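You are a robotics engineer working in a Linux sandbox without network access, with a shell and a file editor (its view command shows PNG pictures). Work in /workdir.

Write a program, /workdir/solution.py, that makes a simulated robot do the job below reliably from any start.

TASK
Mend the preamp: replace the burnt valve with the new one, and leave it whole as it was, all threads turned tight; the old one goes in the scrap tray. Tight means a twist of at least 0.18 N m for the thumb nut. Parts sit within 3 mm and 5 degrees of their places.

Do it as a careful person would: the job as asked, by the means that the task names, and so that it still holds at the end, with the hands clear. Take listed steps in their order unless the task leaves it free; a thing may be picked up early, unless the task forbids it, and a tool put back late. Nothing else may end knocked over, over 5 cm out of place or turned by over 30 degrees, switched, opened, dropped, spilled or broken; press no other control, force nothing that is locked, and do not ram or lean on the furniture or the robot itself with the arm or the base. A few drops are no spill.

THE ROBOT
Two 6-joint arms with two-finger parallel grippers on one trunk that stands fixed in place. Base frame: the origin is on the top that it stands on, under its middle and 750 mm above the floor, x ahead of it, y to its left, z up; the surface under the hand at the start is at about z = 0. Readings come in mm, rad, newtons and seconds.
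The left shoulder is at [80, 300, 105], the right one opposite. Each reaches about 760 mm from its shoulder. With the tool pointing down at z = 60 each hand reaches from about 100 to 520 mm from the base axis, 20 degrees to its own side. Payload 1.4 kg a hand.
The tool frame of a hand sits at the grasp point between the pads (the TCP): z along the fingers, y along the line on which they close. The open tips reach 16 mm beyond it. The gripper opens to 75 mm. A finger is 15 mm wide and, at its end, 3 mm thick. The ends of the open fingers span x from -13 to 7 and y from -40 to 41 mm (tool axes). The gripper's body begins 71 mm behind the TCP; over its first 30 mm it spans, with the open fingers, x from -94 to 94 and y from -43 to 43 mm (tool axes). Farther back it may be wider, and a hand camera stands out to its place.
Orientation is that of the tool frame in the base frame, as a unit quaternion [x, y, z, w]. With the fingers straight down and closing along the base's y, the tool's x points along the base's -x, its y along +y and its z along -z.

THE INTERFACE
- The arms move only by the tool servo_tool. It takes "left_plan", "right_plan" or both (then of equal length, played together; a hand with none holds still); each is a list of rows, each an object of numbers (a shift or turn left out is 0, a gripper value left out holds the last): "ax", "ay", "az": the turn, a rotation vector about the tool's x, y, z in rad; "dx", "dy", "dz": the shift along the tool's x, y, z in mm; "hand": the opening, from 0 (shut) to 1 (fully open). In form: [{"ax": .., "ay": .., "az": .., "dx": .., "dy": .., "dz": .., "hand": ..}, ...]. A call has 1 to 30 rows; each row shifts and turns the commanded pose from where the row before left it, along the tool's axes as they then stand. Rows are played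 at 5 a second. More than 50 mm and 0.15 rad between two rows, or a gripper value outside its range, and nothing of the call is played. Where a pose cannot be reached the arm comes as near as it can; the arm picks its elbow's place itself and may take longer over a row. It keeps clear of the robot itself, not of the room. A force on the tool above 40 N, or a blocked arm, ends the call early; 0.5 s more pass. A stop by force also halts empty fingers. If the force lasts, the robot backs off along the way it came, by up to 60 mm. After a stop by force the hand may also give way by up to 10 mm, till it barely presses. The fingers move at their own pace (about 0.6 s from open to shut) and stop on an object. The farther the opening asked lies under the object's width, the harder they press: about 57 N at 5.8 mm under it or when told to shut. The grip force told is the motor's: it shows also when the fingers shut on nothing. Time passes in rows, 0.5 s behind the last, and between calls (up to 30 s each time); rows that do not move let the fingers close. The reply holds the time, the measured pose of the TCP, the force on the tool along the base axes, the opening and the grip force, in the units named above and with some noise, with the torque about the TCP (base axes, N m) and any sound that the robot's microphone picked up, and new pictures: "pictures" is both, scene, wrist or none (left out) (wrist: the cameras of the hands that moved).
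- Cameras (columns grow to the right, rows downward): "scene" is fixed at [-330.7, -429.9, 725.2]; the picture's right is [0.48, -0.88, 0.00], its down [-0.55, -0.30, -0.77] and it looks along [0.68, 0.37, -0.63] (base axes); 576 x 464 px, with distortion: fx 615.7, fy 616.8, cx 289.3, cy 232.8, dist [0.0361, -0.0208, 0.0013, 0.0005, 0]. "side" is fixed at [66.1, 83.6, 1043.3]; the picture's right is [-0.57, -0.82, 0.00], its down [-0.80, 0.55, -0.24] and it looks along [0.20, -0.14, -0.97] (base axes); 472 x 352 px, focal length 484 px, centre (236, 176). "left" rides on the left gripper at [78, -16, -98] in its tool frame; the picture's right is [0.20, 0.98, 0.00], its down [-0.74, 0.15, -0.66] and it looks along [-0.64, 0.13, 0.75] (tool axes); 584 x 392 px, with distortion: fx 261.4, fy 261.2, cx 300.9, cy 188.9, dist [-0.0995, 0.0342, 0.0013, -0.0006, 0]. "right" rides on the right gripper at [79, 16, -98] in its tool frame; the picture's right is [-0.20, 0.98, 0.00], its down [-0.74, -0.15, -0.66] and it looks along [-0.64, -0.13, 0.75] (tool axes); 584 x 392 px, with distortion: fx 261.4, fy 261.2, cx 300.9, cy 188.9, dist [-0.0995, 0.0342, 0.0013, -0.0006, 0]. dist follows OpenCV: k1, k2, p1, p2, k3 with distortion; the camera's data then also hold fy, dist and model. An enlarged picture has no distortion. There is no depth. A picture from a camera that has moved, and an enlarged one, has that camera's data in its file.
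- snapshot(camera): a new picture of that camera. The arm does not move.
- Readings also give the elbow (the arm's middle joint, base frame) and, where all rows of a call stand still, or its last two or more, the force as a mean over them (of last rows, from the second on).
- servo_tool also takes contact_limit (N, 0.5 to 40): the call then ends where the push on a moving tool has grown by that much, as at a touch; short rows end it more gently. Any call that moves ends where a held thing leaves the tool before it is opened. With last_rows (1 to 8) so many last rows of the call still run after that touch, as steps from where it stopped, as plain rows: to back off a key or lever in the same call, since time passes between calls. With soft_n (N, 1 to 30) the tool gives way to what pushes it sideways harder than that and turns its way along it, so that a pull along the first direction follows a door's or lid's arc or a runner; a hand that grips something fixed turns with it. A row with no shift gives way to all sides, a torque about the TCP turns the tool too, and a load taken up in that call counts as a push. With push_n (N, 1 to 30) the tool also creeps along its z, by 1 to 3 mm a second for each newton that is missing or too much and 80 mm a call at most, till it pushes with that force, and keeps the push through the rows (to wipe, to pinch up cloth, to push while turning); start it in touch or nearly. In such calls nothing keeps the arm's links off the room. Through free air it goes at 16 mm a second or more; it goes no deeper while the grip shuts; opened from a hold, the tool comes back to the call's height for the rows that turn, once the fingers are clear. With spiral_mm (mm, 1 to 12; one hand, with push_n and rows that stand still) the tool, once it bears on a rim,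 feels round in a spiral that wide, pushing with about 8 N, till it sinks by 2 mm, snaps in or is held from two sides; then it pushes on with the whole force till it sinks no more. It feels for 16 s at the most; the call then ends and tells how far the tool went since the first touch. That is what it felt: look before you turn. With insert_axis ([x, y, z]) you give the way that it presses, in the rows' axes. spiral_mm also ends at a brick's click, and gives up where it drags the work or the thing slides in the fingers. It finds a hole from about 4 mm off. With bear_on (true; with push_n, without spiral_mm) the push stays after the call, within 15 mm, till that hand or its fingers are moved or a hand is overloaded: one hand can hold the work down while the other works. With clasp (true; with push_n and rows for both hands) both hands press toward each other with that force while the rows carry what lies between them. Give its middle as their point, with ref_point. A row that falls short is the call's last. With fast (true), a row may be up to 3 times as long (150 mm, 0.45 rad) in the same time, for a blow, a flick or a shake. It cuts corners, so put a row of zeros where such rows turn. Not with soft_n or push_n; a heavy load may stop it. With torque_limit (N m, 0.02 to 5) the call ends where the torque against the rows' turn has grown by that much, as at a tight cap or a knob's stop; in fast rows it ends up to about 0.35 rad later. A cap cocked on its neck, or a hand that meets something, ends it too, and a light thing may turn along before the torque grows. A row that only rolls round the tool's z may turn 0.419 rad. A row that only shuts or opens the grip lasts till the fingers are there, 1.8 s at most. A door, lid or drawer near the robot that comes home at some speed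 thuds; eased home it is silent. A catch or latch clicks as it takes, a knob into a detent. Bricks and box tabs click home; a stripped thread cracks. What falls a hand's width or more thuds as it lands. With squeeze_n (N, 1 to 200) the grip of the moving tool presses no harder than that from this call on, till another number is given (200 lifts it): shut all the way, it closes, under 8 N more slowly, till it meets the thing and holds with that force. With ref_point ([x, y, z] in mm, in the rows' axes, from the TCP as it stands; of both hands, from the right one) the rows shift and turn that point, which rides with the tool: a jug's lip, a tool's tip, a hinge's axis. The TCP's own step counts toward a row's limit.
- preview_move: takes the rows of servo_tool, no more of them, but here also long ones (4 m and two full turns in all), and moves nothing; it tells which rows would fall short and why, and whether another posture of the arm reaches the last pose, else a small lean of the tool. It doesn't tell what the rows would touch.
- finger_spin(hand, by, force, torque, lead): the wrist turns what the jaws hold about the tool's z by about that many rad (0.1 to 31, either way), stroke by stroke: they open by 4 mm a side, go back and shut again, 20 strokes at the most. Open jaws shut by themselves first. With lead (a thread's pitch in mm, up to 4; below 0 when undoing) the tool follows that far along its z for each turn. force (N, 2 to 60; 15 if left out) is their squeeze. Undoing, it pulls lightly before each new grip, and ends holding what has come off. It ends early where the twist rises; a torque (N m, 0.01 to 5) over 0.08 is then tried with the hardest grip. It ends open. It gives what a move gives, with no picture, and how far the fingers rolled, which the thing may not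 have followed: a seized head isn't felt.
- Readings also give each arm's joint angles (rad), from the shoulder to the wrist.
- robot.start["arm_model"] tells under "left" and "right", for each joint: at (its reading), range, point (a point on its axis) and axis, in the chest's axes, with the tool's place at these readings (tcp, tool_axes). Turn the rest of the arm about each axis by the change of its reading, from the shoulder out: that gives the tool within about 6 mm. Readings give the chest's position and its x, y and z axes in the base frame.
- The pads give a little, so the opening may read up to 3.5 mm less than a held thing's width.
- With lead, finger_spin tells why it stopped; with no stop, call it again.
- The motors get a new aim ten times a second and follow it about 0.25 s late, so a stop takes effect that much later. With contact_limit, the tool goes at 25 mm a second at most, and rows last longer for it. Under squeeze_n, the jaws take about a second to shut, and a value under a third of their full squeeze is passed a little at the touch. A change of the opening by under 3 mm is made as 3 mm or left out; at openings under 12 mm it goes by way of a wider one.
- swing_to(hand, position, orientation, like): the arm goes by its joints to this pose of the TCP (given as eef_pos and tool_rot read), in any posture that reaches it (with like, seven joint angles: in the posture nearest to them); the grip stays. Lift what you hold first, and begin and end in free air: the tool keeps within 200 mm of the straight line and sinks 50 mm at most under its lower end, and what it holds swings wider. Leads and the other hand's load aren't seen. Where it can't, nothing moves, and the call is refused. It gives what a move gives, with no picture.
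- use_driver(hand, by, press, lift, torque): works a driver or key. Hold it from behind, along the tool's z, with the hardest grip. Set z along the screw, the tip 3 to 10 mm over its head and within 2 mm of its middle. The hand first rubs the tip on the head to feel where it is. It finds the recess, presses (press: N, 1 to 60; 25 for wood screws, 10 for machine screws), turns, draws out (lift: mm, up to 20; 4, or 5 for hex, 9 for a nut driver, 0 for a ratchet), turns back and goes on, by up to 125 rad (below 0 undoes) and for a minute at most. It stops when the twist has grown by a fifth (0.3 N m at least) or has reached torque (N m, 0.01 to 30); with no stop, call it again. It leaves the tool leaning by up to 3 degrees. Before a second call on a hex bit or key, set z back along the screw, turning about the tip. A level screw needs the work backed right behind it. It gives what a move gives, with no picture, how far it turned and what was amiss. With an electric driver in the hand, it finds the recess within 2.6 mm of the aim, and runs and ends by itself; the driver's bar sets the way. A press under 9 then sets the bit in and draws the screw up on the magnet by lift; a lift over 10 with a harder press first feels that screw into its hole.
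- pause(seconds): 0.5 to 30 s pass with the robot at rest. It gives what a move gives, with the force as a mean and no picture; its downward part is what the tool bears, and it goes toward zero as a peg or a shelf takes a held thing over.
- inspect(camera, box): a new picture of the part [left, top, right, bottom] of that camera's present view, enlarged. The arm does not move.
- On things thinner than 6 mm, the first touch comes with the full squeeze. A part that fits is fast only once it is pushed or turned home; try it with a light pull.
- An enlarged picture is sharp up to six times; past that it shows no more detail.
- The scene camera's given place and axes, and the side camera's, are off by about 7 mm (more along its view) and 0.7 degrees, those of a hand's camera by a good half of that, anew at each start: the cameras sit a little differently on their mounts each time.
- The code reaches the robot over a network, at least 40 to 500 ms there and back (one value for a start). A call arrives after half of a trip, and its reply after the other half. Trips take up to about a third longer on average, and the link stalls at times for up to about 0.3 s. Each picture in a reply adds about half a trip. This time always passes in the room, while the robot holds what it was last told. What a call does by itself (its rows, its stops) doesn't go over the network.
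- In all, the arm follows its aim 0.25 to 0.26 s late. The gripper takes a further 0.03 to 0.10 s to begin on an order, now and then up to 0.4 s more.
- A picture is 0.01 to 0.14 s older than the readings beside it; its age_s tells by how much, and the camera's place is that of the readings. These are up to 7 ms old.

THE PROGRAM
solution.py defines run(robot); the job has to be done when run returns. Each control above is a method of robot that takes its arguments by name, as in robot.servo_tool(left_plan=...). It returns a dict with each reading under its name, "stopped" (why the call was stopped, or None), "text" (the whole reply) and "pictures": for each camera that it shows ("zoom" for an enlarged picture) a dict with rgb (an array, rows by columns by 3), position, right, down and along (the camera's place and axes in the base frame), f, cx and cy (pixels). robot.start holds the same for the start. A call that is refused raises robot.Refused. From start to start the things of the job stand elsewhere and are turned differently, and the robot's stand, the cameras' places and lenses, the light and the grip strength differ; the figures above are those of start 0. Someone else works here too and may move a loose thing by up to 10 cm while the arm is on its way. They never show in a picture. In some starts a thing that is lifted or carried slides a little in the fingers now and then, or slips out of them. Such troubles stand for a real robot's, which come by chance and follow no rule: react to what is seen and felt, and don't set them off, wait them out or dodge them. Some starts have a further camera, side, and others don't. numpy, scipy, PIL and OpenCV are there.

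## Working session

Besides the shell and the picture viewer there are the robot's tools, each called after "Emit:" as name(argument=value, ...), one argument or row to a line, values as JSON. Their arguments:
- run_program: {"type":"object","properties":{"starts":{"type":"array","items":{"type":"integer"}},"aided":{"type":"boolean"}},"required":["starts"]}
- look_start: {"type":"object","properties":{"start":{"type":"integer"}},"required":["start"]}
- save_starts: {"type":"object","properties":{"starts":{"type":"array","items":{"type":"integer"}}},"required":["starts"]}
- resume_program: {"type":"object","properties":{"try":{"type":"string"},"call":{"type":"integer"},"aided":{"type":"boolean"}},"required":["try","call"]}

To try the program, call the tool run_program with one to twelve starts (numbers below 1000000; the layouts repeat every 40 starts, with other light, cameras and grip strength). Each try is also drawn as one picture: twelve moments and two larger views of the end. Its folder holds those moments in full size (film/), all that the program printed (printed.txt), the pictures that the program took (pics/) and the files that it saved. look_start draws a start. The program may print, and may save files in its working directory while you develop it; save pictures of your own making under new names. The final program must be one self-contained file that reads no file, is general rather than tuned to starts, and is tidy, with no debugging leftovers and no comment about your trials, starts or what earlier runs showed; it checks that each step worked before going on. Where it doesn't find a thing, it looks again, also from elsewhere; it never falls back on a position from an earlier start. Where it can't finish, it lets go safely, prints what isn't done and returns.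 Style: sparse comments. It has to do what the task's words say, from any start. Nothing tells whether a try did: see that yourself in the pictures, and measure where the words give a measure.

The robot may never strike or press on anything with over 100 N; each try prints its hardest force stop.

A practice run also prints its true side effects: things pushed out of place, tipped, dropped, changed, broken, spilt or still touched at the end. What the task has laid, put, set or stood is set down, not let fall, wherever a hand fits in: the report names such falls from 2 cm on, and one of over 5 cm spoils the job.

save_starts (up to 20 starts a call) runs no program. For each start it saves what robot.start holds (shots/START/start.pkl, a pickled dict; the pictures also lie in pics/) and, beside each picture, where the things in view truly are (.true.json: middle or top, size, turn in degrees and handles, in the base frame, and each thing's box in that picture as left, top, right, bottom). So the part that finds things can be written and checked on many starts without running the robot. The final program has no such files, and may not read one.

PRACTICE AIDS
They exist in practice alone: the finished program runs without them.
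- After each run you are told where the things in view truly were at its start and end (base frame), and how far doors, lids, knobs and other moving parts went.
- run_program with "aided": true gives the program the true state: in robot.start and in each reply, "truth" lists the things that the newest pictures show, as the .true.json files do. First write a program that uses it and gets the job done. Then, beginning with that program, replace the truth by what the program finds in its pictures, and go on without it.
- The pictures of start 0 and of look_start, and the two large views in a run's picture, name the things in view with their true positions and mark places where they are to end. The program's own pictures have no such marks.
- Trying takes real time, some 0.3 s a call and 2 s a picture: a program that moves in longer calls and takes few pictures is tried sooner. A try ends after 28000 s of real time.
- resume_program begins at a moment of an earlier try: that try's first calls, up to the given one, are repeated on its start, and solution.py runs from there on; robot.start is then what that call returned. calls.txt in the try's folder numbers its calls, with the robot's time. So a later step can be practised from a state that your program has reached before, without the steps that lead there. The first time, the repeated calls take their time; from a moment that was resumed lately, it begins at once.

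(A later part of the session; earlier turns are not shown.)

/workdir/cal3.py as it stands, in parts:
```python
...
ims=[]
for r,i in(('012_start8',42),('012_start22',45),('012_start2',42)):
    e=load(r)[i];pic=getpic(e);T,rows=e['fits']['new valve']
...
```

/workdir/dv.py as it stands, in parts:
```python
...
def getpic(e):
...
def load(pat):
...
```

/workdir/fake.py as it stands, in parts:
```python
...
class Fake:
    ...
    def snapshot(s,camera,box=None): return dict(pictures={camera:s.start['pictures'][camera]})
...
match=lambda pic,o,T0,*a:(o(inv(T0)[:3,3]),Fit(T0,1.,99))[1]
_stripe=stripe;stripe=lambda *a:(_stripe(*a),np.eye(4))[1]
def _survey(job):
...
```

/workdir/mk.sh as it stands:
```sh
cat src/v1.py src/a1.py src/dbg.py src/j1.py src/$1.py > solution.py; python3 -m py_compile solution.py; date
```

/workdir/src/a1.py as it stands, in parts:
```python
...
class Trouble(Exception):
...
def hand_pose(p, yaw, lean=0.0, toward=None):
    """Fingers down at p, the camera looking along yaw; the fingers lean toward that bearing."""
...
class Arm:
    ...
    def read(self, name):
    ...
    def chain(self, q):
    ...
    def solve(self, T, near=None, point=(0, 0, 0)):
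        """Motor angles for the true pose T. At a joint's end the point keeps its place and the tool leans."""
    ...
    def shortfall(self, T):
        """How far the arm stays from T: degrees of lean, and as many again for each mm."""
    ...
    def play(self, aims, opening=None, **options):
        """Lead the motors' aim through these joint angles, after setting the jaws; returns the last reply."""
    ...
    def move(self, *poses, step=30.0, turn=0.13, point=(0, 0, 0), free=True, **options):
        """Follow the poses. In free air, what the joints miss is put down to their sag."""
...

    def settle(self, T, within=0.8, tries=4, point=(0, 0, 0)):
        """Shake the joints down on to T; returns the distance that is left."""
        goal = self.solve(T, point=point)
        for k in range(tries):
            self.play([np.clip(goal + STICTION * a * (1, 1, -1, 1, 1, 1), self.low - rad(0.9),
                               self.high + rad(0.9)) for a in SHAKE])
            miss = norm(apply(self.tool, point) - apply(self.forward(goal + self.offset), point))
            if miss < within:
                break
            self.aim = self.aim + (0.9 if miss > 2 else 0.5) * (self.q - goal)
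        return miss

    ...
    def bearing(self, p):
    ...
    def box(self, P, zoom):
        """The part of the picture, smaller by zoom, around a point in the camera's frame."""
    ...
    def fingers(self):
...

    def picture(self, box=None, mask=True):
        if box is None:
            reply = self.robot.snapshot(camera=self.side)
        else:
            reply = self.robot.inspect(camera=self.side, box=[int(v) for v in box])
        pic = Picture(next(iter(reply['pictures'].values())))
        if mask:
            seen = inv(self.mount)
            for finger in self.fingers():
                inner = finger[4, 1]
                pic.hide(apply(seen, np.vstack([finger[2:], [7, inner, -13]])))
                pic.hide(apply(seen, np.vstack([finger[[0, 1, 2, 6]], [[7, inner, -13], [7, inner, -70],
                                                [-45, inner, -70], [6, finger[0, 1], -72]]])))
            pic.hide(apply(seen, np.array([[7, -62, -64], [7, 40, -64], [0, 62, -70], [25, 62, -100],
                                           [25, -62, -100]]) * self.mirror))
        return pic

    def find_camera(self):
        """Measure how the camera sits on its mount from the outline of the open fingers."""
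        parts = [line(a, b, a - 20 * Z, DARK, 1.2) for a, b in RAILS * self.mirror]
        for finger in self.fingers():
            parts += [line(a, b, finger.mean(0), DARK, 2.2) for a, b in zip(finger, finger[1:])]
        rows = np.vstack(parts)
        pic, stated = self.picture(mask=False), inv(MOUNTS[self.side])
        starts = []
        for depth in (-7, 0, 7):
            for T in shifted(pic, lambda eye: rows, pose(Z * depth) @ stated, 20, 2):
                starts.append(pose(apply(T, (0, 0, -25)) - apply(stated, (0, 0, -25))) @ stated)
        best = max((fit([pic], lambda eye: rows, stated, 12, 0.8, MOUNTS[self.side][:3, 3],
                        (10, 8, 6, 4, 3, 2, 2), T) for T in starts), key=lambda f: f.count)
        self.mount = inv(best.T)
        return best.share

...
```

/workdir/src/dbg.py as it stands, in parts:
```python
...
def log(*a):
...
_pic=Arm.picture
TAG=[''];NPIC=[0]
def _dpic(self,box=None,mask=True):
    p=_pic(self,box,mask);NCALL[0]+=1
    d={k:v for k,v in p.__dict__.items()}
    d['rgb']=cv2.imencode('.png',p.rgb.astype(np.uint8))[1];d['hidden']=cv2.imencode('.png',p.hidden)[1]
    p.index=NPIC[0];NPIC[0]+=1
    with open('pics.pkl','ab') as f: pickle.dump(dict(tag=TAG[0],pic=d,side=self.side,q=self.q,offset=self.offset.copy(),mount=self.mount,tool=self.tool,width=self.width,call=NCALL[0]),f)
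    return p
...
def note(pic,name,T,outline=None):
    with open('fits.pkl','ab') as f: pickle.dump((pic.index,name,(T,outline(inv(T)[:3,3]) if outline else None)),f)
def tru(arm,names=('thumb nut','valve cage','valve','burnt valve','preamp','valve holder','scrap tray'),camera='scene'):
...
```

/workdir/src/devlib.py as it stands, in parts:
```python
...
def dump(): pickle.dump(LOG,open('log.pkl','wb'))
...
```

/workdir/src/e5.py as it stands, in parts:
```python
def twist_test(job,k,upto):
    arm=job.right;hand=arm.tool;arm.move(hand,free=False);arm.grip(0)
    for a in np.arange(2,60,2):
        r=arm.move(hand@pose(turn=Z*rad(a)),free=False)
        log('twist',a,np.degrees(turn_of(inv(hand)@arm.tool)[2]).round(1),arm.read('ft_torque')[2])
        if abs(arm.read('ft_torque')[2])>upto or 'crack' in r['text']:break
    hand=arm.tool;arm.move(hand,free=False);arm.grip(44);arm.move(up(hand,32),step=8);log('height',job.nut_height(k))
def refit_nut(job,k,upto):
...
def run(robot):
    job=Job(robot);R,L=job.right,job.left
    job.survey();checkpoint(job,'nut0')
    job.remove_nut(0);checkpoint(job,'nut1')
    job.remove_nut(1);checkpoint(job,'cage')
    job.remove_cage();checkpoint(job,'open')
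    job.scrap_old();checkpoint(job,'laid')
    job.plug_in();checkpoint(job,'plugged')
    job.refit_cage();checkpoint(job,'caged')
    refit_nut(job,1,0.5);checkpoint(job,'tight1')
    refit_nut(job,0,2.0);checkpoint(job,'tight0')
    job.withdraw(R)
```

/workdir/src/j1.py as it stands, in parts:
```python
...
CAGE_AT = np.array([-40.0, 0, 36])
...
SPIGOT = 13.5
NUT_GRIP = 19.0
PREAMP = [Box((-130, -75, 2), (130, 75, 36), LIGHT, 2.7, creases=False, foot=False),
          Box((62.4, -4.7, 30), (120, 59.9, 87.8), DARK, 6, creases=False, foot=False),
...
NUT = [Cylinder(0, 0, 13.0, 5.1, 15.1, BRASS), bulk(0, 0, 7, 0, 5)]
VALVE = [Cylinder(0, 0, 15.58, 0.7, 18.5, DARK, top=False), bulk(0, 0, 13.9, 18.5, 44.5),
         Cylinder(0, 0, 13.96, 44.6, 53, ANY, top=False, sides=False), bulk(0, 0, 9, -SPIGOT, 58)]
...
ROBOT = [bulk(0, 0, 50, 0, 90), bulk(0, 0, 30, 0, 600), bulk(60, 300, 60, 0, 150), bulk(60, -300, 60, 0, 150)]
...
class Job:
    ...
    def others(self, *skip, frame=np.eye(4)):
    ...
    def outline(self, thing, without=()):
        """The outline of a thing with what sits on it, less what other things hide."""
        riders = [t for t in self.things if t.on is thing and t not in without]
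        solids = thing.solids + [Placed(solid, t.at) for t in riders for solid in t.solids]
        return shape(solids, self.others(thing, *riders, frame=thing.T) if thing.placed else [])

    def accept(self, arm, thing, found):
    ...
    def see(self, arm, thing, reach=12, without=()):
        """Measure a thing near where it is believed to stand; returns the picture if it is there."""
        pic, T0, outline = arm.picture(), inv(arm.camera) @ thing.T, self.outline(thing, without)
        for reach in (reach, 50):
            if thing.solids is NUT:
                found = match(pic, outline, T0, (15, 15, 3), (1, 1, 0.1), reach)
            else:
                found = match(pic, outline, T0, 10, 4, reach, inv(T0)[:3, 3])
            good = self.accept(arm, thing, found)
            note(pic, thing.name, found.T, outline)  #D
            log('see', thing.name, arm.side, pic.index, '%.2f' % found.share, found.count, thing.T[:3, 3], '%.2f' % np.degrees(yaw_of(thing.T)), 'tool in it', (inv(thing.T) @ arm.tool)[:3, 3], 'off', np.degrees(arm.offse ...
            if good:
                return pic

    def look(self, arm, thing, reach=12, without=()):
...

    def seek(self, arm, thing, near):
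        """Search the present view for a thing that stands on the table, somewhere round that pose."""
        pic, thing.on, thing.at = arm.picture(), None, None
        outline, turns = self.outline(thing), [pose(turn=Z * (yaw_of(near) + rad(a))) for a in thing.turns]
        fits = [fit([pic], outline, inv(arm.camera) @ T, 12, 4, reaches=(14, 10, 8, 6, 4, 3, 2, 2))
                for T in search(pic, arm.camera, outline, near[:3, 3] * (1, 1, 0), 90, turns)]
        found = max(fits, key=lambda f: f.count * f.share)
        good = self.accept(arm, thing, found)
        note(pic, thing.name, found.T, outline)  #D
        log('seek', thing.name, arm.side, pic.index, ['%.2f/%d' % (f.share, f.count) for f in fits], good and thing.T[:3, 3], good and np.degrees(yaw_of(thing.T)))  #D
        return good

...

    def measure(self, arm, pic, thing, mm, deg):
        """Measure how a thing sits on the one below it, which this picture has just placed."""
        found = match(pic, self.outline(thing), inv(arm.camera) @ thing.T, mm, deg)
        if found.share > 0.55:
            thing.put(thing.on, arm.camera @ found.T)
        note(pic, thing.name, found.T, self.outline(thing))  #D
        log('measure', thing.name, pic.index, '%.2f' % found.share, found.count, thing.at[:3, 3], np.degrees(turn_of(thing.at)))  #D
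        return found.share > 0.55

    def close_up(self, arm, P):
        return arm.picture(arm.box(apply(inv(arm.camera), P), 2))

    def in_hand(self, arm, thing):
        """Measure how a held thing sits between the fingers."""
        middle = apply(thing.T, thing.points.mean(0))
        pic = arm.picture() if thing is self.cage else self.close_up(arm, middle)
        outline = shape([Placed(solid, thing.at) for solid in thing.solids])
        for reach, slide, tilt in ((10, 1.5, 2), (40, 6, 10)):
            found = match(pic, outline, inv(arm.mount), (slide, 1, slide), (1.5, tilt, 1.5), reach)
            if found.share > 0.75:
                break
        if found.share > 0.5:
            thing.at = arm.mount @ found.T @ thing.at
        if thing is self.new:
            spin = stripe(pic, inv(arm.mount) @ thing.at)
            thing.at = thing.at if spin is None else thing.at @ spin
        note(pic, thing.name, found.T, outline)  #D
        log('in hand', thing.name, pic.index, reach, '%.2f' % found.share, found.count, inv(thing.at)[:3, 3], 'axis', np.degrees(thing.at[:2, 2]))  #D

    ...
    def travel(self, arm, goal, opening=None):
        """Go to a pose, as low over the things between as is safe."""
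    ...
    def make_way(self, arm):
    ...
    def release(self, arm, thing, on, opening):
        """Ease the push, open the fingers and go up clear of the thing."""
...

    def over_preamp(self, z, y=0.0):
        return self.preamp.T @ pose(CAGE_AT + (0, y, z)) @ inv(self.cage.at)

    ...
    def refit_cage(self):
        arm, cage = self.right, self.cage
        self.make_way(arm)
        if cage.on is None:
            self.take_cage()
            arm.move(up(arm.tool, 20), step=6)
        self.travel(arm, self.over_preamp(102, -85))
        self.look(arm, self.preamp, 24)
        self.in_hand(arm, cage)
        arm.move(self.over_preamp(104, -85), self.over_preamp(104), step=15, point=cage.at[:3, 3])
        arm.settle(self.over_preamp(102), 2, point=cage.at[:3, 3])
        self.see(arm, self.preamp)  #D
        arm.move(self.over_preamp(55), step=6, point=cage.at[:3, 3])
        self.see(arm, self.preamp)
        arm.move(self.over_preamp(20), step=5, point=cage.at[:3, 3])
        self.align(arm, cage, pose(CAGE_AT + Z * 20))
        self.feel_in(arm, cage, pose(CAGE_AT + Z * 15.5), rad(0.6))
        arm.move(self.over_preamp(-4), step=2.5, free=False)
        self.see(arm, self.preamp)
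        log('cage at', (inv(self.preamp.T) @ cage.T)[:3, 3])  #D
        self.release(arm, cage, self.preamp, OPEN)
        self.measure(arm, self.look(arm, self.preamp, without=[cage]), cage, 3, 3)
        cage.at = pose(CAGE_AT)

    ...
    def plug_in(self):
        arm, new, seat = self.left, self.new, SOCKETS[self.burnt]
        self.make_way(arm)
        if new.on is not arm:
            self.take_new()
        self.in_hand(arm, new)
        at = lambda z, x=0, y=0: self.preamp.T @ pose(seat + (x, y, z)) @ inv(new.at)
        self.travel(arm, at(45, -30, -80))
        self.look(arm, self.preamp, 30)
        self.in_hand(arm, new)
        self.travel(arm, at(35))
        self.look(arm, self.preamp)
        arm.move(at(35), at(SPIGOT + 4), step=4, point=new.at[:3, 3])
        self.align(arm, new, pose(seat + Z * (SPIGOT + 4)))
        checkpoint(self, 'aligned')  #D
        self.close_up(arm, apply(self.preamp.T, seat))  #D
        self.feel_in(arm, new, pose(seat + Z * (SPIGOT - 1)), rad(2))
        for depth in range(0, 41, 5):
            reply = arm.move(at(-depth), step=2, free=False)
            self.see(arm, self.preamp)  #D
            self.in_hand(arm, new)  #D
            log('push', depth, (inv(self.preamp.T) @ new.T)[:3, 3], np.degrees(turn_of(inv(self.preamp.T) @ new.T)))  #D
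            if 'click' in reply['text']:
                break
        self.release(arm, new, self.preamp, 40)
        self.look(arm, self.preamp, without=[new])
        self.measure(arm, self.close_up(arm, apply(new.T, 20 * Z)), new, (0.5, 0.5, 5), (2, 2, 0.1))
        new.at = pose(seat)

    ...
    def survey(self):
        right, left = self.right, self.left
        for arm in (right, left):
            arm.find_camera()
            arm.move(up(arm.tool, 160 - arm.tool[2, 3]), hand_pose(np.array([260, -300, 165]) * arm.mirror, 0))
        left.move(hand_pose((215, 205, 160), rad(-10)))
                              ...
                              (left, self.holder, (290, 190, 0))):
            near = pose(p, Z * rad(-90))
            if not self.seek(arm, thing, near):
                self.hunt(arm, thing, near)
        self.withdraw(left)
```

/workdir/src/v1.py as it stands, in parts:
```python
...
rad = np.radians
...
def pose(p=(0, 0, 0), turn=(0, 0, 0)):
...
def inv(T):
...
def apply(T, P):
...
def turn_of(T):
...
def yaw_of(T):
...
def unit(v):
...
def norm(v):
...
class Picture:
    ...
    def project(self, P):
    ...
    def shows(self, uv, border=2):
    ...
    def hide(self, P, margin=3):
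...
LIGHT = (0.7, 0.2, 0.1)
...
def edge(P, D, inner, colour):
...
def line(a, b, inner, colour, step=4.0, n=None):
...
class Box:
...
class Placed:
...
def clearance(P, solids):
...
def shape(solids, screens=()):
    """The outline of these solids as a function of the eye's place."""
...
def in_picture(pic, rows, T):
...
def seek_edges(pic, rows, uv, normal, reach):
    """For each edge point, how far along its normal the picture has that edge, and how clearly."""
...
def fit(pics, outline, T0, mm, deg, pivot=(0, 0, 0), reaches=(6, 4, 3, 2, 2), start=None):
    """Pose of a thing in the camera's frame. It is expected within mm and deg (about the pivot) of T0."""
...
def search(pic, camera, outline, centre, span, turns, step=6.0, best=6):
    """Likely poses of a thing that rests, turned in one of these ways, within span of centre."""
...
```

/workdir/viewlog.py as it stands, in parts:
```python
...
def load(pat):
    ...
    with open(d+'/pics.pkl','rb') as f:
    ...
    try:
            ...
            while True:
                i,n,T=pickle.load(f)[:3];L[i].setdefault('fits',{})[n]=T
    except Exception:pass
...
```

View /workdir/v/a.png

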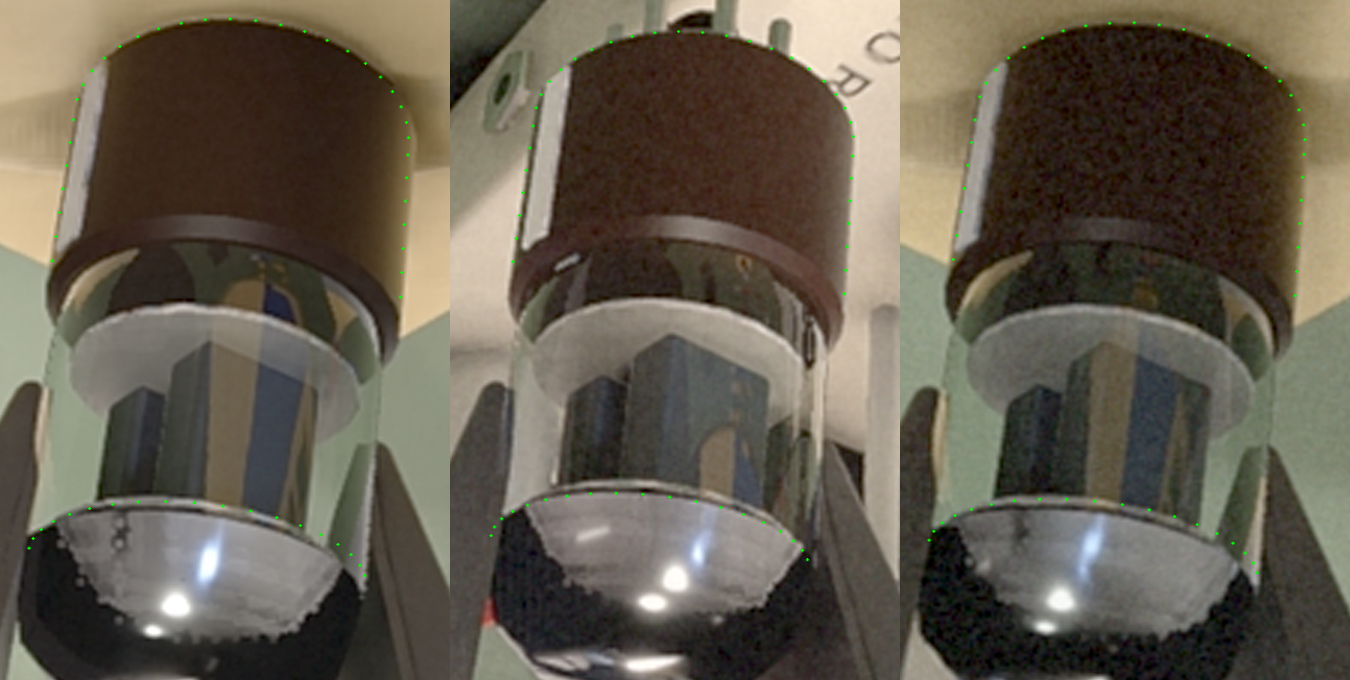

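```bash
cd /workdir; cat > cal4.py <<'E'
from dv import *
out={}
def ring(x,y,z,r,col,n=8):
    a=np.arange(n)*2*np.pi/n;o=np.c_[np.cos(a),np.sin(a),0*a];return edge(o*r+(x,y,z),np.cross(Z,o),(x,y,z),col)
for r in('012_start8','012_start22','012_start2'):
    for e in load(r):
        if 'preamp' not in e.get('fits',{}):continue
        T,rows=e['fits']['preamp'];pic=getpic(e);eye=inv(T)[:3,3]
        rr,uv,n=in_picture(pic,rows,T)
        if len(rr)<60:continue
        o,c=seek_edges(pic,rr,uv,n,2)
        if ((abs(o)<1)&(c>.15)).mean()<.8:continue
        F={}
        if eye[1]<-80:F['front']=line((-125,-75,2),(125,-75,2),(0,0,20),LIGHT)
        if eye[0]<-135:F['leftend']=line((-130,-70,2),(-130,70,2),(0,0,20),LIGHT)
        if eye[0]>135:F['rightend']=line((130,-70,2),(130,70,2),(0,0,20),LIGHT)
        for k,m in F.items():
            rr,uv,n=in_picture(pic,m,T)
            if len(rr)<8:continue
            o,c=seek_edges(pic,rr,uv,n,5);o=o*apply(T,rr[:,:3])[:,2]/pic.f[0]
            print(r[4:],e['side'],k,'eye',eye.round(),len(rr),'off mm',np.percentile(o,[25,50,75]),'clear %.2f'%c.mean())
E
python3 cal4.py | head -30
```

```text
start8 right front eye [  48. -162.  262.] 62 off mm [-1.11 -0.96 -0.85] clear 0.99
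start8 right leftend eye [-165.  -49.  259.] 35 off mm [-0.52 -0.5  -0.47] clear 1.00
start8 right leftend eye [-165.  -48.  259.] 35 off mm [-0.51 -0.49 -0.46] clear 1.00
start8 right leftend eye [-167.  -44.  231.] 35 off mm [-0.67 -0.65 -0.61] clear 1.00
start8 right leftend eye [-167.  -44.  232.] 35 off mm [-0.66 -0.63 -0.61] clear 1.00
start8 right leftend eye [-167.  -44.  234.] 35 off mm [-0.66 -0.63 -0.61] clear 1.00
start8 right front eye [ -55. -119.  249.] 62 off mm [-1.07 -0.8  -0.71] clear 0.98
start8 left front eye [-145. -135.  182.] 44 off mm [-1.64 -1.55 -1.41] clear 0.99
start8 left leftend eye [-145. -135.  182.] 10 off mm [-0.53 -0.52 -0.48] clear 1.00
start22 right front eye [  30. -153.  271.] 62 off mm [-1.29 -0.57 -0.4 ] clear 0.93
start22 right leftend eye [-173.  -37.  266.] 35 off mm [-0.49 -0.45 -0.42] clear 1.00
start22 right leftend eye [-173.  -36.  266.] 35 off mm [-0.49 -0.43 -0.4 ] clear 1.00
start22 right leftend eye [-172.  -38.  235.] 35 off mm [-0.57 -0.55 -0.53] clear 1.00
start22 right leftend eye [-176.  -44.  240.] 35 off mm [-0.68 -0.63 -0.58] clear 1.00
start22 right leftend eye [-173.  -41.  241.] 35 off mm [-0.57 -0.55 -0.51] clear 1.00
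start22 right front eye [ -57. -126.  257.] 62 off mm [-1.19 -1.04 -0.93] clear 0.97
start2 right front eye [  87. -168.  268.] 62 off mm [-0.98 -0.89 -0.73] clear 0.96
start2 right leftend eye [-159.  -52.  260.] 30 off mm [-0.29 -0.24 -0.19] clear 1.00
start2 right leftend eye [-159.  -51.  260.] 30 off mm [-0.29 -0.24 -0.21] clear 1.00
start2 right leftend eye [-161.  -50.  230.] 32 off mm [-0.44 -0.4  -0.37] clear 1.00
start2 right leftend eye [-162.  -52.  234.] 33 off mm [-0.46 -0.42 -0.36] clear 1.00
start2 right leftend eye [-161.  -53.  237.] 33 off mm [-0.4  -0.38 -0.35] clear 1.00
start2 right front eye [ -54. -121.  253.] 62 off mm [-1.09 -0.79 -0.69] clear 0.98
```

```bash
cd /workdir; cat > ed.py <<'E'
def sub(path,*pairs):
    s=open(path).read()
    for a,b in zip(pairs[::2],pairs[1::2]):
        assert s.count(a)==1,(s.count(a),a)
        s=s.replace(a,b)
    open(path,'w').write(s)
def between(path,a,b,new):
    s=open(path).read();i=s.index(a);j=s.index(b,i+1) if b else len(s)
    open(path,'w').write(s[:i]+new+s[j:])
E
python3 - <<'E'
from ed import *
A,J='src/a1.py','src/j1.py'
sub(A,"SHAKE =","STIFFNESS = np.array([80.0, 80, 80, 10, 10, 10])\nSHAKE =",
"    def settle(self",'''    def press(self, T, force):
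        """Hold the pose and bear straight down with about this force."""
        q = self.solve(T, self.q)
        tool, points, axes = self.chain(q + self.offset)
        goal = q - np.cross(axes, tool[:3, 3] - points)[:, 2] * force / 1000 / STIFFNESS
        return self.play(np.linspace(self.aim, np.clip(goal, self.low, self.high), 6)[1:])

    def settle(self''')
between(A,"    def picture(self","    def find_camera",'''    def picture(self, box=None):
        if box is None:
            reply = self.robot.snapshot(camera=self.side)
        else:
            reply = self.robot.inspect(camera=self.side, box=[int(v) for v in box])
        return Picture(next(iter(reply['pictures'].values())))

    def masked(self, pic, load=()):
        """Mark where the hand and its load hide the view."""
        parts = [np.array([[7, -62, -64], [7, 40, -64], [0, 62, -70], [25, 62, -100], [25, -62, -100]]) * self.mirror]
        for finger in self.fingers():
            y = finger[4, 1]
            parts += [np.vstack([finger[2:], [7, y, -13]]),
                      np.vstack([finger[[0, 1, 2, 6]], [7, y, -13], [7, y, -70], [-45, y, -70], [6, finger[0, 1], -72]])]
        pic.hidden[:] = 0
        for points in parts + [apply(thing.at, thing.points) for thing in load]:
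            pic.hide(apply(inv(self.mount), points))
        return pic

''')
sub(A,"self.picture(mask=False)","self.picture()")
sub(J,"Box((-130, -75, 2), (130, 75, 36), LIGHT, 2.7, creases=False, foot=False)","Box((-130, -75, 3), (130, 75, 36), LIGHT, 2.7, creases=False)",
"15.58, 0.7","15.7, 0.7",
"        return shape(solids, self.others(thing, *riders, frame=thing.T) if thing.placed else [])",
"        return shape(solids, self.others(thing, *riders, *self.load(self.right), *self.load(self.left), frame=thing.T))",
"        pic, T0, outline = arm.picture(), inv(arm.camera) @ thing.T, self.outline(thing, without)",
"        pic = arm.masked(arm.picture(), self.load(arm))\n        T0, outline = inv(arm.camera) @ thing.T, self.outline(thing, without)",
"        return arm.picture(arm.box(apply(inv(arm.camera), P), 2))","        return arm.masked(arm.picture(arm.box(apply(inv(arm.camera), P), 2)))",
"pic = arm.picture() if thing is self.cage","pic = arm.masked(arm.picture()) if thing is self.cage",
)
between(J,"    def seek(self","    def measure(",'''    def seek(self, arm, thing):
        """Search the present view for a thing that stands on the table, round where it was."""
        pic, near = arm.masked(arm.picture(), self.load(arm)), thing.T
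        outline = shape(thing.solids + [Placed(solid, t.at) for t in self.things if t.on is thing for solid in t.solids])
        turns = [pose(turn=Z * (yaw_of(near) + rad(a))) for a in thing.turns]
        fits = [fit([pic], outline, inv(arm.camera) @ T, 12, 4, reaches=(14, 10, 8, 6, 4, 3, 2, 2))
                for T in search(pic, arm.camera, outline, near[:3, 3] * (1, 1, 0), 90, turns)]
        found = max(fits, key=lambda f: f.count * f.share)
        good = self.accept(arm, thing, found)
        note(pic, thing.name, found.T, outline)  #D
        log('seek', thing.name, arm.side, pic.index, ['%.2f/%d' % (f.share, f.count) for f in fits], good and thing.T[:3, 3], good and np.degrees(yaw_of(thing.T)))  #D
        return good

    def vantage(self, arm, cloud):
        """A pose of the hand, high over everything, from which its camera has a good view of these points."""
        blind, body = arm.masked(arm.lens, self.load(arm)), self.body(arm, arm.width)
        height = max(165, 140 + body[:, 2].max())
        views = [hand_pose((x, y, height), arm.bearing((x, y, 0)) + rad(yaw), rad(lean))
                 for x in range(110, 321, 35) for y in np.arange(-420, 100, 40) * arm.mirror[1]
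                 for yaw in range(-60, 61, 20) for lean in (5, 20)]
        merits = []
        for view in views:
            camera = view @ arm.mount
            P = apply(inv(camera), cloud)
            steep = np.minimum(unit(camera[:3, 3] - cloud)[:, 2], 0.75)
            shown = blind.shows(blind.project(P), 15) & (P[:, 2] > 50)
            merits.append((shown * steep).mean() - norm((view - arm.tool)[:3, 3]) / 2500
                          - norm(turn_of(inv(view) @ arm.tool)) / 25)
        for k in np.argsort(merits)[::-1]:
            if clearance(apply(views[k], body), ROBOT) > 30 and arm.shortfall(views[k]) < 2:
                log('vantage', views[k][:3, 3], np.degrees(yaw_of(views[k] @ pose(turn=Y * np.pi))), merits[k])  #D
                return views[k]
        raise Trouble('there is no place to look from')

    def hunt(self, arm, thing):
        """Look for a thing from above, from one place after another."""
        self.make_way(arm)
        for shift in ((0, 0), (-80, 0), (0, 80), (80, 0), (0, -80)):
            self.travel(arm, self.vantage(arm, apply(thing.T, thing.points) + (*shift, 0)))
            if self.seek(arm, thing):
                return
        raise Trouble(f'the {thing.name} cannot be found')

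''')
sub(J,"""        self.travel(arm, self.over_preamp(102, -85))
        self.look(arm, self.preamp, 24)
        self.in_hand(arm, cage)
        arm.move(self.over_preamp(104, -85), self.over_preamp(104), step=15, point=cage.at[:3, 3])
        arm.settle(self.over_preamp(102), 2, point=cage.at[:3, 3])
        self.see(arm, self.preamp)  #D
        arm.move(self.over_preamp(55), step=6, point=cage.at[:3, 3])
        self.see(arm, self.preamp)
""","""        self.hunt(arm, self.preamp)
        self.travel(arm, self.over_preamp(106))
        self.in_hand(arm, cage)
        arm.settle(self.over_preamp(102), 2, point=cage.at[:3, 3])
        for z in (80, 58):
            arm.move(self.over_preamp(z), step=4, free=False, point=cage.at[:3, 3])
            if (inv(self.over_preamp(z)) @ arm.tool)[2, 3] < -6:
                raise Trouble('the cage does not go down over the valves')
        self.see(arm, self.preamp)
""","""    def over_preamp(self, z, y=0.0):
        return self.preamp.T @ pose(CAGE_AT + (0, y, z)) @ inv(self.cage.at)""","""    def over_preamp(self, z):
        return self.preamp.T @ pose(CAGE_AT + Z * z) @ inv(self.cage.at)""",
"""        at = lambda z, x=0, y=0: self.preamp.T @ pose(seat + (x, y, z)) @ inv(new.at)
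        self.travel(arm, at(45, -30, -80))
        self.look(arm, self.preamp, 30)
        self.in_hand(arm, new)
        self.travel(arm, at(35))
        self.look(arm, self.preamp)
""","""        at = lambda z: self.preamp.T @ pose(seat + Z * z) @ inv(new.at)
        self.hunt(arm, self.preamp)
        self.travel(arm, at(40))
        self.look(arm, self.preamp, 20)
        self.in_hand(arm, new)
""","arm.move(at(35), at(SPIGOT + 4)","arm.move(at(40), at(SPIGOT + 4)",
"""        for depth in range(0, 41, 5):
            reply = arm.move(at(-depth), step=2, free=False)
""","""        arm.move(at(0), step=2, free=False)
        for depth in range(8, 33, 4):
            reply = arm.press(at(0), depth)
""","""        self.release(arm, new, self.preamp, 40)""","""        arm.press(arm.tool, 0)
        self.release(arm, new, self.preamp, 40)""",
"""            near = pose(p, Z * rad(-90))
            if not self.seek(arm, thing, near):
                self.hunt(arm, thing, near)
""","""            thing.at = pose(p, Z * rad(-90))
            if not self.seek(arm, thing):
                self.hunt(arm, thing)
""")
sub('src/dbg.py',"def _dpic(self,box=None,mask=True):\n    p=_pic(self,box,mask)","def _dpic(self,box=None):\n    p=_pic(self,box)",
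"pickle.dump((pic.index,name,(T,outline(inv(T)[:3,3]) if outline else None)),f)","pickle.dump((pic.index,name,(T,outline(inv(T)[:3,3]) if outline else None),cv2.imencode('.png',pic.hidden)[1]),f)")
sub('viewlog.py',"i,n,T=pickle.load(f)[:3];","x=pickle.load(f);i,n,T=x[:3]\n                if len(x)>3:L[i]['pic']['hidden']=x[3]\n                ")
sub('fake.py',"_stripe=stripe","Job.seek=lambda *a:True\n_stripe=stripe")
sub('src/e5.py',"np.arange(2,60,2)","np.arange(1,60,1) if upto<1 else np.arange(2,60,2)","arm.read('ft_torque')[2])\n","arm.read('ft_torque')[2],'lag %.2f'%(10*(arm.aim-arm.q)[5]))\n","refit_nut(job,0,2.0)","refit_nut(job,0,1.6)")
E
sh mk.sh e5; SHOW=vantage,travel python3 fake.py 8 22 | cut -c1-100 | grep -A2 -E 'vant|cpu|Err|Trace'
```

```text
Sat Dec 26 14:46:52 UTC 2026
vantage [250.   100.   195.15] -46.49816347184486 0.504166784693629
travel left [250.   100.   195.15] height 147 gap 20
travel left [ 274.51 -140.01  136.5 ] height 206 gap 19
--
vantage [ 320.   -380.    193.58] 42.870939539959295 0.4220169527495734
travel right [ 320.   -380.    193.58] height 196 gap 20
travel right [ 273.6  -114.02  188.  ] height 191 gap 14
--
cpu 16 s, robot 389 s
travel left [270. 345. 160.] height 138 gap 86
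-- 22 [ 261. -148.] -76.0
--
vantage [285.   100.   195.15] -41.63353933657021 0.5472746560386912
travel left [285.   100.   195.15] height 147 gap 20
travel left [ 257.61 -134.42  136.5 ] height 186 gap 14
--
vantage [ 320.   -340.    193.58] 51.25383773744478 0.3574073976912505
travel right [ 320.   -340.    193.58] height 196 gap 20
travel right [ 251.32 -109.19  188.  ] height 191 gap 14
--
cpu 16 s, robot 384 s
```

```bash
cd /workdir; sed -i 's#\[:3, 3\]) / 2500#[:3, 3]) / 1200#' src/j1.py; sh mk.sh e5; SHOW=vantage,spot python3 fake.py 8 22 13 5| cut -c1-100 | grep -E 'vant|cage|Err|Trace'
```

```text
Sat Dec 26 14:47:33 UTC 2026
spot cage [180.  45.] -139.1693431969972 gap 36.25078542085181
vantage [285.   140.   195.15] -55.445996902498386 0.43825028467641286
vantage [ 285.   -380.    193.58] 40.39622155106466 0.22460941596340384
spot cage [195.  90.] -49.09349248024302 gap 32.091895105827604
vantage [285.   100.   195.15] -41.63353933657021 0.48241878932767956
vantage [ 320.   -340.    193.58] 51.25383773744478 0.1581459208838493
spot cage [165.  45.] -166.92751370563954 gap 32.4294532387049
vantage [285.   100.   195.15] -41.63353933657021 0.4927546762334761
vantage [ 250.   -340.    193.58] 28.111341960372023 0.23094148376079915
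spot cage [180.  90.] -47.11099196611532 gap 33.03455172358788
vantage [250.   100.   195.15] -46.497395926373315 0.4734952104459064
vantage [ 285.   -340.    193.58] 49.87004031697409 0.16870007728273045
```

Emit:
run_program(
  starts=[8,2,22,5],
)

```text
start 8: the program ran to its end; ended at 260 s after 129 calls; force stops 0; side effects: none; picture: runs/013_start8/film.png
truly, at the start (base frame, mm): preamp middle [275.0, -154.0, 64.0], turned -88.0 degrees; valve cage middle [274.0, -114.0, 75.0], turned -88.0 degrees; valve middle [273.0, -88.0, 73.0], turned -88.0 degrees; valve middle [301.0, 227.0, 42.0], turned -95.0 degrees; thumb nut middle [272.0, -53.0, 121.0], turned -88.0 degrees; thumb nut middle [276.0, -175.0, 121.0], turned -88.0 degrees; burnt valve middle [274.0, -140.0, 73.0], turned -88.0 degrees; scrap tray inside top [300.0, -368.0, 4.0], turned -90.0 degrees; green plug middle [452.0, 309.0, 7.0], turned -90.0 degrees; red lead middle [334.0, 329.0, 4.0]; green plug middle [452.0, 349.0, 7.0], turned -90.0 degrees; valve holder middle [301.0, 227.0, 10.0], turned -95.0 degrees; blue lead middle [334.0, 389.0, 4.0]; scrap tray middle [300.0, -368.0, 15.0], turned -90.0 degrees; red plug middle [242.0, 309.0, 7.0], turned -90.0 degrees; red plug middle [242.0, 349.0, 7.0], turned -90.0 degrees
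truly, at the end (base frame, mm): preamp middle [275.0, -154.0, 64.0], turned -88.0 degrees; valve cage middle [178.0, 37.0, 39.0], turned -162.0 degrees; valve middle [273.0, -88.0, 73.0], turned -88.0 degrees; valve middle [301.0, 227.0, 42.0], turned -95.0 degrees; thumb nut middle [128.0, -50.0, 8.0], turned -137.0 degrees; thumb nut middle [126.0, -111.0, 8.0], turned -123.0 degrees; burnt valve middle [274.0, -140.0, 73.0], turned -88.0 degrees; red plug middle [242.0, 349.0, 7.0], turned -90.0 degrees; blue plug middle [242.0, 369.0, 7.0], turned -90.0 degrees; red plug middle [242.0, 309.0, 7.0], turned -90.0 degrees; blue plug middle [242.0, 409.0, 7.0], turned -90.0 degrees; red lead middle [334.0, 329.0, 4.0]; yellow plug middle [242.0, 429.0, 7.0], turned -90.0 degrees; blue lead middle [334.0, 389.0, 4.0]; valve holder middle [301.0, 227.0, 10.0], turned -95.0 degrees; yellow plug middle [242.0, 469.0, 7.0], turned -90.0 degrees
EXC Slipped('a thing slipped out of the fingers')

start 2: the program ran to its end; ended at 395 s after 183 calls; force stops 0; side effects: valve new is still touched; picture: runs/013_start2/film.png
truly, at the start (base frame, mm): preamp middle [300.0, -144.0, 64.0], turned -96.0 degrees; valve cage middle [304.0, -104.0, 75.0], turned -96.0 degrees; valve middle [307.0, -78.0, 73.0], turned -96.0 degrees; valve middle [272.0, 177.0, 42.0], turned -106.0 degrees; thumb nut middle [311.0, -43.0, 121.0], turned -96.0 degrees; thumb nut middle [297.0, -164.0, 121.0], turned -96.0 degrees; burnt valve middle [301.0, -130.0, 73.0], turned -96.0 degrees; scrap tray inside top [307.0, -373.0, 4.0], turned -93.0 degrees; green plug middle [452.0, 309.0, 7.0], turned -90.0 degrees; red lead middle [334.0, 329.0, 4.0]; green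 plug middle [452.0, 349.0, 7.0], turned -90.0 degrees; blue lead middle [334.0, 389.0, 4.0]; scrap tray middle [307.0, -373.0, 15.0], turned -93.0 degrees; red plug middle [242.0, 309.0, 7.0], turned -90.0 degrees; green lead middle [545.0, 329.0, 4.0]; red plug middle [242.0, 349.0, 7.0], turned -90.0 degrees
truly, at the end (base frame, mm): preamp middle [300.0, -144.0, 64.0], turned -96.0 degrees; valve cage middle [171.0, 40.0, 39.0], turned -166.0 degrees; valve middle [307.0, -78.0, 73.0], turned -96.0 degrees; valve middle [279.0, -130.0, 101.0], turned -103.0 degrees; thumb nut middle [155.0, -46.0, 8.0], turned 54.0 degrees; thumb nut middle [139.0, -108.0, 8.0], turned -131.0 degrees; burnt valve middle [310.0, -376.0, 19.0], turned -85.0 degrees; scrap tray inside top [307.0, -373.0, 4.0], turned -93.0 degrees; scrap tray middle [307.0, -373.0, 15.0], turned -93.0 degrees; white plug middle [242.0, -461.0, 7.0], turned -90.0 degrees; white lead middle [335.0, -481.0, 4.0]; white plug middle [242.0, -501.0, 7.0], turned -90.0 degrees; purple plug middle [242.0, -521.0, 7.0], turned -90.0 degrees; purple lead middle [334.0, -541.0, 4.0]; purple plug middle [242.0, -561.0, 7.0], turned -90.0 degrees; orange plug middle [242.0, -581.0, 7.0], turned -90.0 degrees
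EXC Missing('the preamp is not to be seen')

start 22: the program ran to its end; ended at 437 s after 228 calls; force stops 0; side effects: none; picture: runs/013_start22/film.png
truly, at the start (base frame, mm): preamp middle [261.0, -148.0, 64.0], turned -76.0 degrees; valve cage middle [251.0, -109.0, 75.0], turned -76.0 degrees; valve middle [245.0, -84.0, 73.0], turned -76.0 degrees; valve middle [277.0, 214.0, 42.0], turned -64.0 degrees; thumb nut middle [236.0, -50.0, 121.0], turned -76.0 degrees; thumb nut middle [266.0, -169.0, 121.0], turned -76.0 degrees; burnt valve middle [258.0, -135.0, 73.0], turned -76.0 degrees; scrap tray inside top [283.0, -373.0, 4.0], turned -87.0 degrees; green plug middle [452.0, 309.0, 7.0], turned -90.0 degrees; red lead middle [334.0, 329.0, 4.0]; green plug middle [452.0, 349.0, 7.0], turned -90.0 degrees; blue lead middle [334.0, 389.0, 4.0]; valve holder middle [277.0, 214.0, 10.0], turned -64.0 degrees; scrap tray middle [283.0, -373.0, 15.0], turned -87.0 degrees; red plug middle [242.0, 309.0, 7.0], turned -90.0 degrees; red plug middle [242.0, 349.0, 7.0], turned -90.0 degrees
truly, at the end (base frame, mm): preamp middle [261.0, -148.0, 64.0], turned -76.0 degrees; valve cage middle [215.0, 86.0, 39.0], turned -49.0 degrees; valve middle [245.0, -84.0, 73.0], turned -76.0 degrees; valve middle [204.0, -135.0, 51.0], turned -43.0 degrees; thumb nut middle [154.0, 28.0, 8.0], turned -132.0 degrees; thumb nut middle [111.0, -123.0, 8.0], turned -107.0 degrees; burnt valve middle [287.0, -373.0, 19.0], turned 77.0 degrees; scrap tray inside top [283.0, -373.0, 4.0], turned -87.0 degrees; scrap tray middle [283.0, -373.0, 15.0], turned -87.0 degrees; white plug middle [242.0, -461.0, 7.0], turned -90.0 degrees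; white lead middle [335.0, -481.0, 4.0]; white plug middle [242.0, -501.0, 7.0], turned -90.0 degrees; purple plug middle [242.0, -521.0, 7.0], turned -90.0 degrees; purple lead middle [334.0, -541.0, 4.0]; purple plug middle [242.0, -561.0, 7.0], turned -90.0 degrees; orange plug middle [242.0, -581.0, 7.0], turned -90.0 degrees
EXC Missing('the preamp is not to be seen')

start 5: the program ran to its end; ended at 126 s after 58 calls; force stops 0; side effects: none; picture: runs/013_start5/film.png
truly, at the start (base frame, mm): preamp middle [227.0, -157.0, 64.0], turned -87.0 degrees; valve cage middle [225.0, -117.0, 75.0], turned -87.0 degrees; valve middle [285.0, 207.0, 42.0], turned -66.0 degrees; thumb nut middle [222.0, -56.0, 121.0], turned -87.0 degrees; thumb nut middle [228.0, -178.0, 121.0], turned -87.0 degrees; scrap tray inside top [300.0, -368.0, 4.0], turned -90.0 degrees; green plug middle [452.0, 309.0, 7.0], turned -90.0 degrees; red lead middle [334.0, 329.0, 4.0]; green plug middle [452.0, 349.0, 7.0], turned -90.0 degrees; blue lead middle [334.0, 389.0, 4.0]; valve holder middle [285.0, 207.0, 10.0], turned -66.0 degrees; red plug middle [242.0, 309.0, 7.0], turned -90.0 degrees; green lead middle [545.0, 329.0, 4.0]; red plug middle [242.0, 349.0, 7.0], turned -90.0 degrees; blue plug middle [242.0, 369.0, 7.0], turned -90.0 degrees; yellow lead middle [334.0, 449.0, 4.0]
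truly, at the end (base frame, mm): preamp middle [227.0, -157.0, 64.0], turned -87.0 degrees; valve cage middle [225.0, -117.0, 75.0], turned -87.0 degrees; valve middle [285.0, 207.0, 42.0], turned -66.0 degrees; thumb nut middle [222.0, -56.0, 121.0], turned -87.0 degrees; thumb nut middle [143.0, 30.0, 8.0], turned -116.0 degrees; red plug middle [242.0, 349.0, 7.0], turned -90.0 degrees; blue plug middle [242.0, 369.0, 7.0], turned -90.0 degrees; red plug middle [242.0, 309.0, 7.0], turned -90.0 degrees; blue plug middle [242.0, 409.0, 7.0], turned -90.0 degrees; red lead middle [334.0, 329.0, 4.0]; blue lead middle [334.0, 389.0, 4.0]; yellow plug middle [242.0, 429.0, 7.0], turned -90.0 degrees; yellow lead middle [334.0, 449.0, 4.0]; yellow plug middle [242.0, 469.0, 7.0], turned -90.0 degrees; valve holder middle [285.0, 207.0, 10.0], turned -66.0 degrees; green plug middle [452.0, 349.0, 7.0], turned -90.0 degrees
EXC Slipped('a thing slipped out of the fingers')
```

```bash
cd /workdir; cat > tl.sh <<'E'
# tl.sh run nlines [width]
grep -v -E '^(  File|    |Traceback|<run_path>|$)' runs/$1/log.txt | tail -n $2 | sed -E "s/\['stops so far: [0-9]+'\]//; s/ rt [0-9]+//; s/ lag \[[^]]*\]//; s/ off \[.*//; s/  +/ /g" | cut -c1-${3:-170}
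E
for s in 8 5; do echo == $s; sh tl.sh 013_start$s 10 330; done; echo == 2; sh tl.sh 013_start2 12; echo == 22; sh tl.sh 013_start22 50 220 | grep -v -E '^(stripe| [0-9]+ left_=12 )'
```

```text
== 8
in hand cage 23 10 0.97 77 [-0.37 0.36 45.57] axis [-8.81 -0.24]
 123 right=7 t 249.2 [ 281.2 -110.1 98.2] F [-1. -0.8 -2.1] T [0.02 0.02 0.04] w 55.7 35.8 
in hand cage 24 10 1.00 79 [-0.36 0.34 45.59] axis [-8.82 -0.19]
see preamp right 25 1.00 41 [ 284.02 -149.81 -0. ] -86.63 tool in it [-39.33 -0.32 97.75]
 126 right=11 t 252.6 [ 282.1 -109.4 180.7] F [-0.9 -1.3 -4.2] T [-0.01 -0.06 0.01] w 55.7 35.6 
in hand cage 26 10 1.00 80 [-0.36 0.33 45.56] axis [-8.8 -0.18]
spot cage [180. 45.] -169.1249037440021 gap 33.89778539732876
travel right [180.42 44.75 69.56] height 190 gap 16
 128 right=17 t 258.4 [179.7 44.8 97.1] F [-0.4 -0.7 -1.1] T [ 0.01 -0.02 0.01] w 25.9 0.1 stopped in row 17 (right hand): the held thing left the tool; the commanded pose is now the measured one ['heard: thud', 'stopped in row 17 (right hand): the held thing left the tool; the commanded pose is now the measured one']
 129 secon=1 t 260.0 [179.6 44.3 97.3] F [-0.8 -1.2 -0.1] T [-0.01 -0.02 0.01] w 0.0 0.0 
== 5
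 52 right=13 fast=True t 113.2 [ 223.9 -180.9 137.5] F [0.8 1.1 1.8] T [ 0. -0.01 -0.01] w 44.5 0.1 
 53 right=14 fast=True t 116.9 [ 223.3 -178.9 144. ] F [ 0.5 -0.4 -1.4] T [-0.01 -0.01 -0.06] w 25.4 54.9 
stroke 10 6.0 rise 5.9 [ 19.45 -1.16 144.03]
 54 right=3 t 118.1 [ 225.3 -179. 150.3] F [-1.3 1.2 -1.3] T [ 0.05 -0.01 -0.01] w 25.4 55.3 
 55 right=3 t 119.3 [ 224.7 -178.2 159.6] F [-0.7 -0.3 -1.1] T [0.05 0. 0.01] w 25.4 54.8 
in hand thumb nut 11 10 0.82 32 [ 0.36 -0.24 18.57] axis [-0.08 0.09]
spot thumb nut [135. 30.] 77.18881790704437 gap 30.528004526815277
travel right [135.31 30.3 42.57] height 163 gap 16
 57 right=15 t 124.5 [133.8 33.4 46.8] F [0.6 1. 0.5] T [ 0.01 0.01 -0.01] w 0.0 37.4 stopped in row 15 (right hand): the held thing left the tool; the commanded pose is now the measured one ['stopped in row 15 (right hand): the held thing left the tool; the commanded pose is now the measured one']
 58 secon=1 t 126.1 [134.5 33.2 46.8] F [0.7 0.1 0.1] T [-0.02 -0.01 0.02] w 0.0 37.9 
== 2
in hand new valve 42 10 0.90 43 [ 1.01 0.21 45.13] axis [-28.04 0.63]
 178 left_=12 t 385.2 [287.3 182.1 98.6] F [-0.4 0.6 -1.1] T [ 0.02 -0.02 -0.01] w 27.0 31.9 
stripe 2.6 off axis 65 0.7
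in hand new valve 43 10 0.94 45 [ 1.4 0.3 44.89] axis [-27.87 0.63]
vantage [285. 100. 194.6] -41.62089788951797 0.42616989244776105
travel left [285. 100. 194.6] height 147 gap 20
 180 left_=10 t 389.3 [286. 100.3 192.9] F [-0.2 1. -1.5] T [-0.03 -0.01 -0.04] w 27.0 31.5 
seek preamp left 44 ['0.89/258', '0.89/258', '0.59/171', '0.36/74', '0.40/71', '0.30/69'] [ 297.5 -142.76 -0. ] -101.36507990690704
travel left [ 300.28 -130.46 136.39] height 196 gap 15
 182 left_=11 t 394.8 [ 299.7 -130.7 129.4] F [ 2.9 -3.7 0.8] T [0.01 0. 0.01] w 27.0 31.8 
see preamp left 45 0.55 86 [ 297.5 -142.76 -0. ] -101.37 tool in it [-12.29 -0.21 129.37]
see preamp left 45 0.64 105 [ 297.5 -142.76 -0. ] -101.37 tool in it [-12.29 -0.21 129.37]
== 22
see preamp left 53 0.85 130 [ 277.37 -148.3 0. ] -76.22 tool in it [-13.44 -0.21 113.31]
in hand new valve 54 10 0.94 44 [-0.03 0.16 45.06] axis [-29.18 -0.02]
align [ 0.39 -0.44 -0.76] [-0.09 0.25 -0.21]
CHECK aligned call 199
 201 left_=6 t 406.5 [ 274.4 -134. 101.6] F [ 1.4 -2.9 1.1] T [ 0. 0.06 -0.01] w 27.2 30.7 
feel 0 [-0.76 0.18 -7.46]
 202 left_=3 t 407.8 [ 273.7 -134.4 98.2] F [ 1.4 -1.6 1. ] T [0.03 0.04 0.05] w 27.2 30.4 
 203 left_=5 t 409.6 [ 274.1 -133.4 97.1] F [0.2 1.7 6.8] T [ 0.07 0.01 -0.02] w 27.2 30.3 
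see preamp left 56 0.89 147 [ 276.78 -148.91 0. ] -76.27 tool in it [-14.43 0.22 97.78]
in hand new valve 57 10 0.89 42 [-0.44 0.03 45.31] axis [-29.48 0.06]
push 8 [-14.19 -0.05 52.47] [-0.29 0.26 -0.99]
 206 left_=5 t 412.4 [ 272.7 -134.5 96. ] F [ 1.5 -1.8 12.6] T [ 0.05 0.05 -0.03] w 27.2 30.7 
see preamp left 58 0.88 151 [ 275.2 -149.07 0. ] -76.44 tool in it [-14.43 0.3 97.55]
in hand new valve 59 10 0.93 42 [-0.32 0.14 45.18] axis [-29.54 -0.11]
push 12 [-14.38 -0.05 52.37] [-0.26 0.34 0.39]
 209 left_=5 t 415.1 [ 271.4 -133.5 97. ] F [ 0.2 -0.3 15.4] T [ 0.01 0.01 -0.02] w 27.2 31.0 
see preamp left 60 0.85 145 [ 274.98 -149.08 -0. ] -76.61 tool in it [-14.52 0.28 97.45]
in hand new valve 61 10 0.94 44 [-0.18 0.11 45.08] axis [-29.61 0.02]
push 16 [-14.47 -0.17 52.38] [-0.42 0.18 0.53]
 212 left_=5 t 417.9 [ 271.8 -134.1 96.4] F [-0.2 1.6 18.5] T [-0.06 -0.03 0. ] w 27.2 30.8 
see preamp left 62 0.85 142 [ 275.25 -149.64 0. ] -76.62 tool in it [-14.55 0.28 97.25]
in hand new valve 63 10 0.94 44 [-0.14 0.13 45.03] axis [-29.62 0.04]
push 20 [-14.43 -0.15 52.22] [-0.38 0.03 0.32]
 215 left_=5 t 420.7 [ 271.9 -133.9 92.4] F [ 0.5 0.6 21.9] T [-0.21 -0.1 0.07] w 27.2 30.8 ['heard: snap']
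see preamp left 64 0.87 149 [ 275.21 -148.99 0. ] -76.70 tool in it [-13.46 0.38 96.45]
in hand new valve 65 10 0.92 44 [-0.08 0.19 44.73] axis [-30.57 0.06]
push 24 [-14.39 -0.4 51.73] [-0.76 1.3 -0.18]
 218 left_=5 t 423.4 [ 272.1 -135.3 91.9] F [ 1.7 -2.2 27. ] T [ 0.03 -0.11 -0.01] w 27.2 31.1 
see preamp left 66 0.85 142 [ 274.55 -149.91 -0. ] -76.80 tool in it [-13.81 0.35 96.41]
in hand new valve 67 10 0.93 42 [-0.18 0.24 44.52] axis [-31.47 -0.06]
push 28 [-14.54 -0.49 51.9 ] [-0.77 1.18 -0.2 ]
 221 left_=5 t 426.2 [ 272.2 -135.7 96.2] F [ 0.3 -0.7 31.9] T [-0.05 -0.07 -0.05] w 27.2 31.7 
see preamp left 68 0.85 139 [ 274.42 -149.51 0. ] -76.76 tool in it [-13.95 0.3 96.52]
in hand new valve 69 10 0.89 40 [ 0.49 0.58 45.11] axis [-32.8 0.39]
push 32 [-16.12 -1.55 51.49] [-1.71 2.04 -3.25]
 224 left_=5 t 429.5 [ 288.2 -162.7 265.8] F [-0.2 1. 1. ] T [ 0.14 0.12 -0.01] w 27.2 31.4 ['heard: pop']
 225 left_=5 t 431.3 [ 260.6 -108.4 417.6] F [ 0.4 -1.7 2.1] T [0. 0.05 0.02] w 27.2 31.4 
 226 left_=1 squee=200 t 432.5 [ 260.3 -108.7 419.2] F [ 0.4 -1.2 -0.5] T [0.01 0. 0. ] w 40.0 0.0 ['heard: thud']
 227 left_=15 t 436.3 [212.3 -1. 546.5] F [-0.1 -0.4 -1.7] T [ 0.02 -0.02 0.01] w 40.0 0.1 
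see preamp left 70 0.00 0 [ 274.42 -149.51 0. ] -76.76 tool in it [-158.83 -26.46 546.45]
see preamp left 70 0.00 0 [ 274.42 -149.51 0. ] -76.76 tool in it [-158.83 -26.46 546.45]
```

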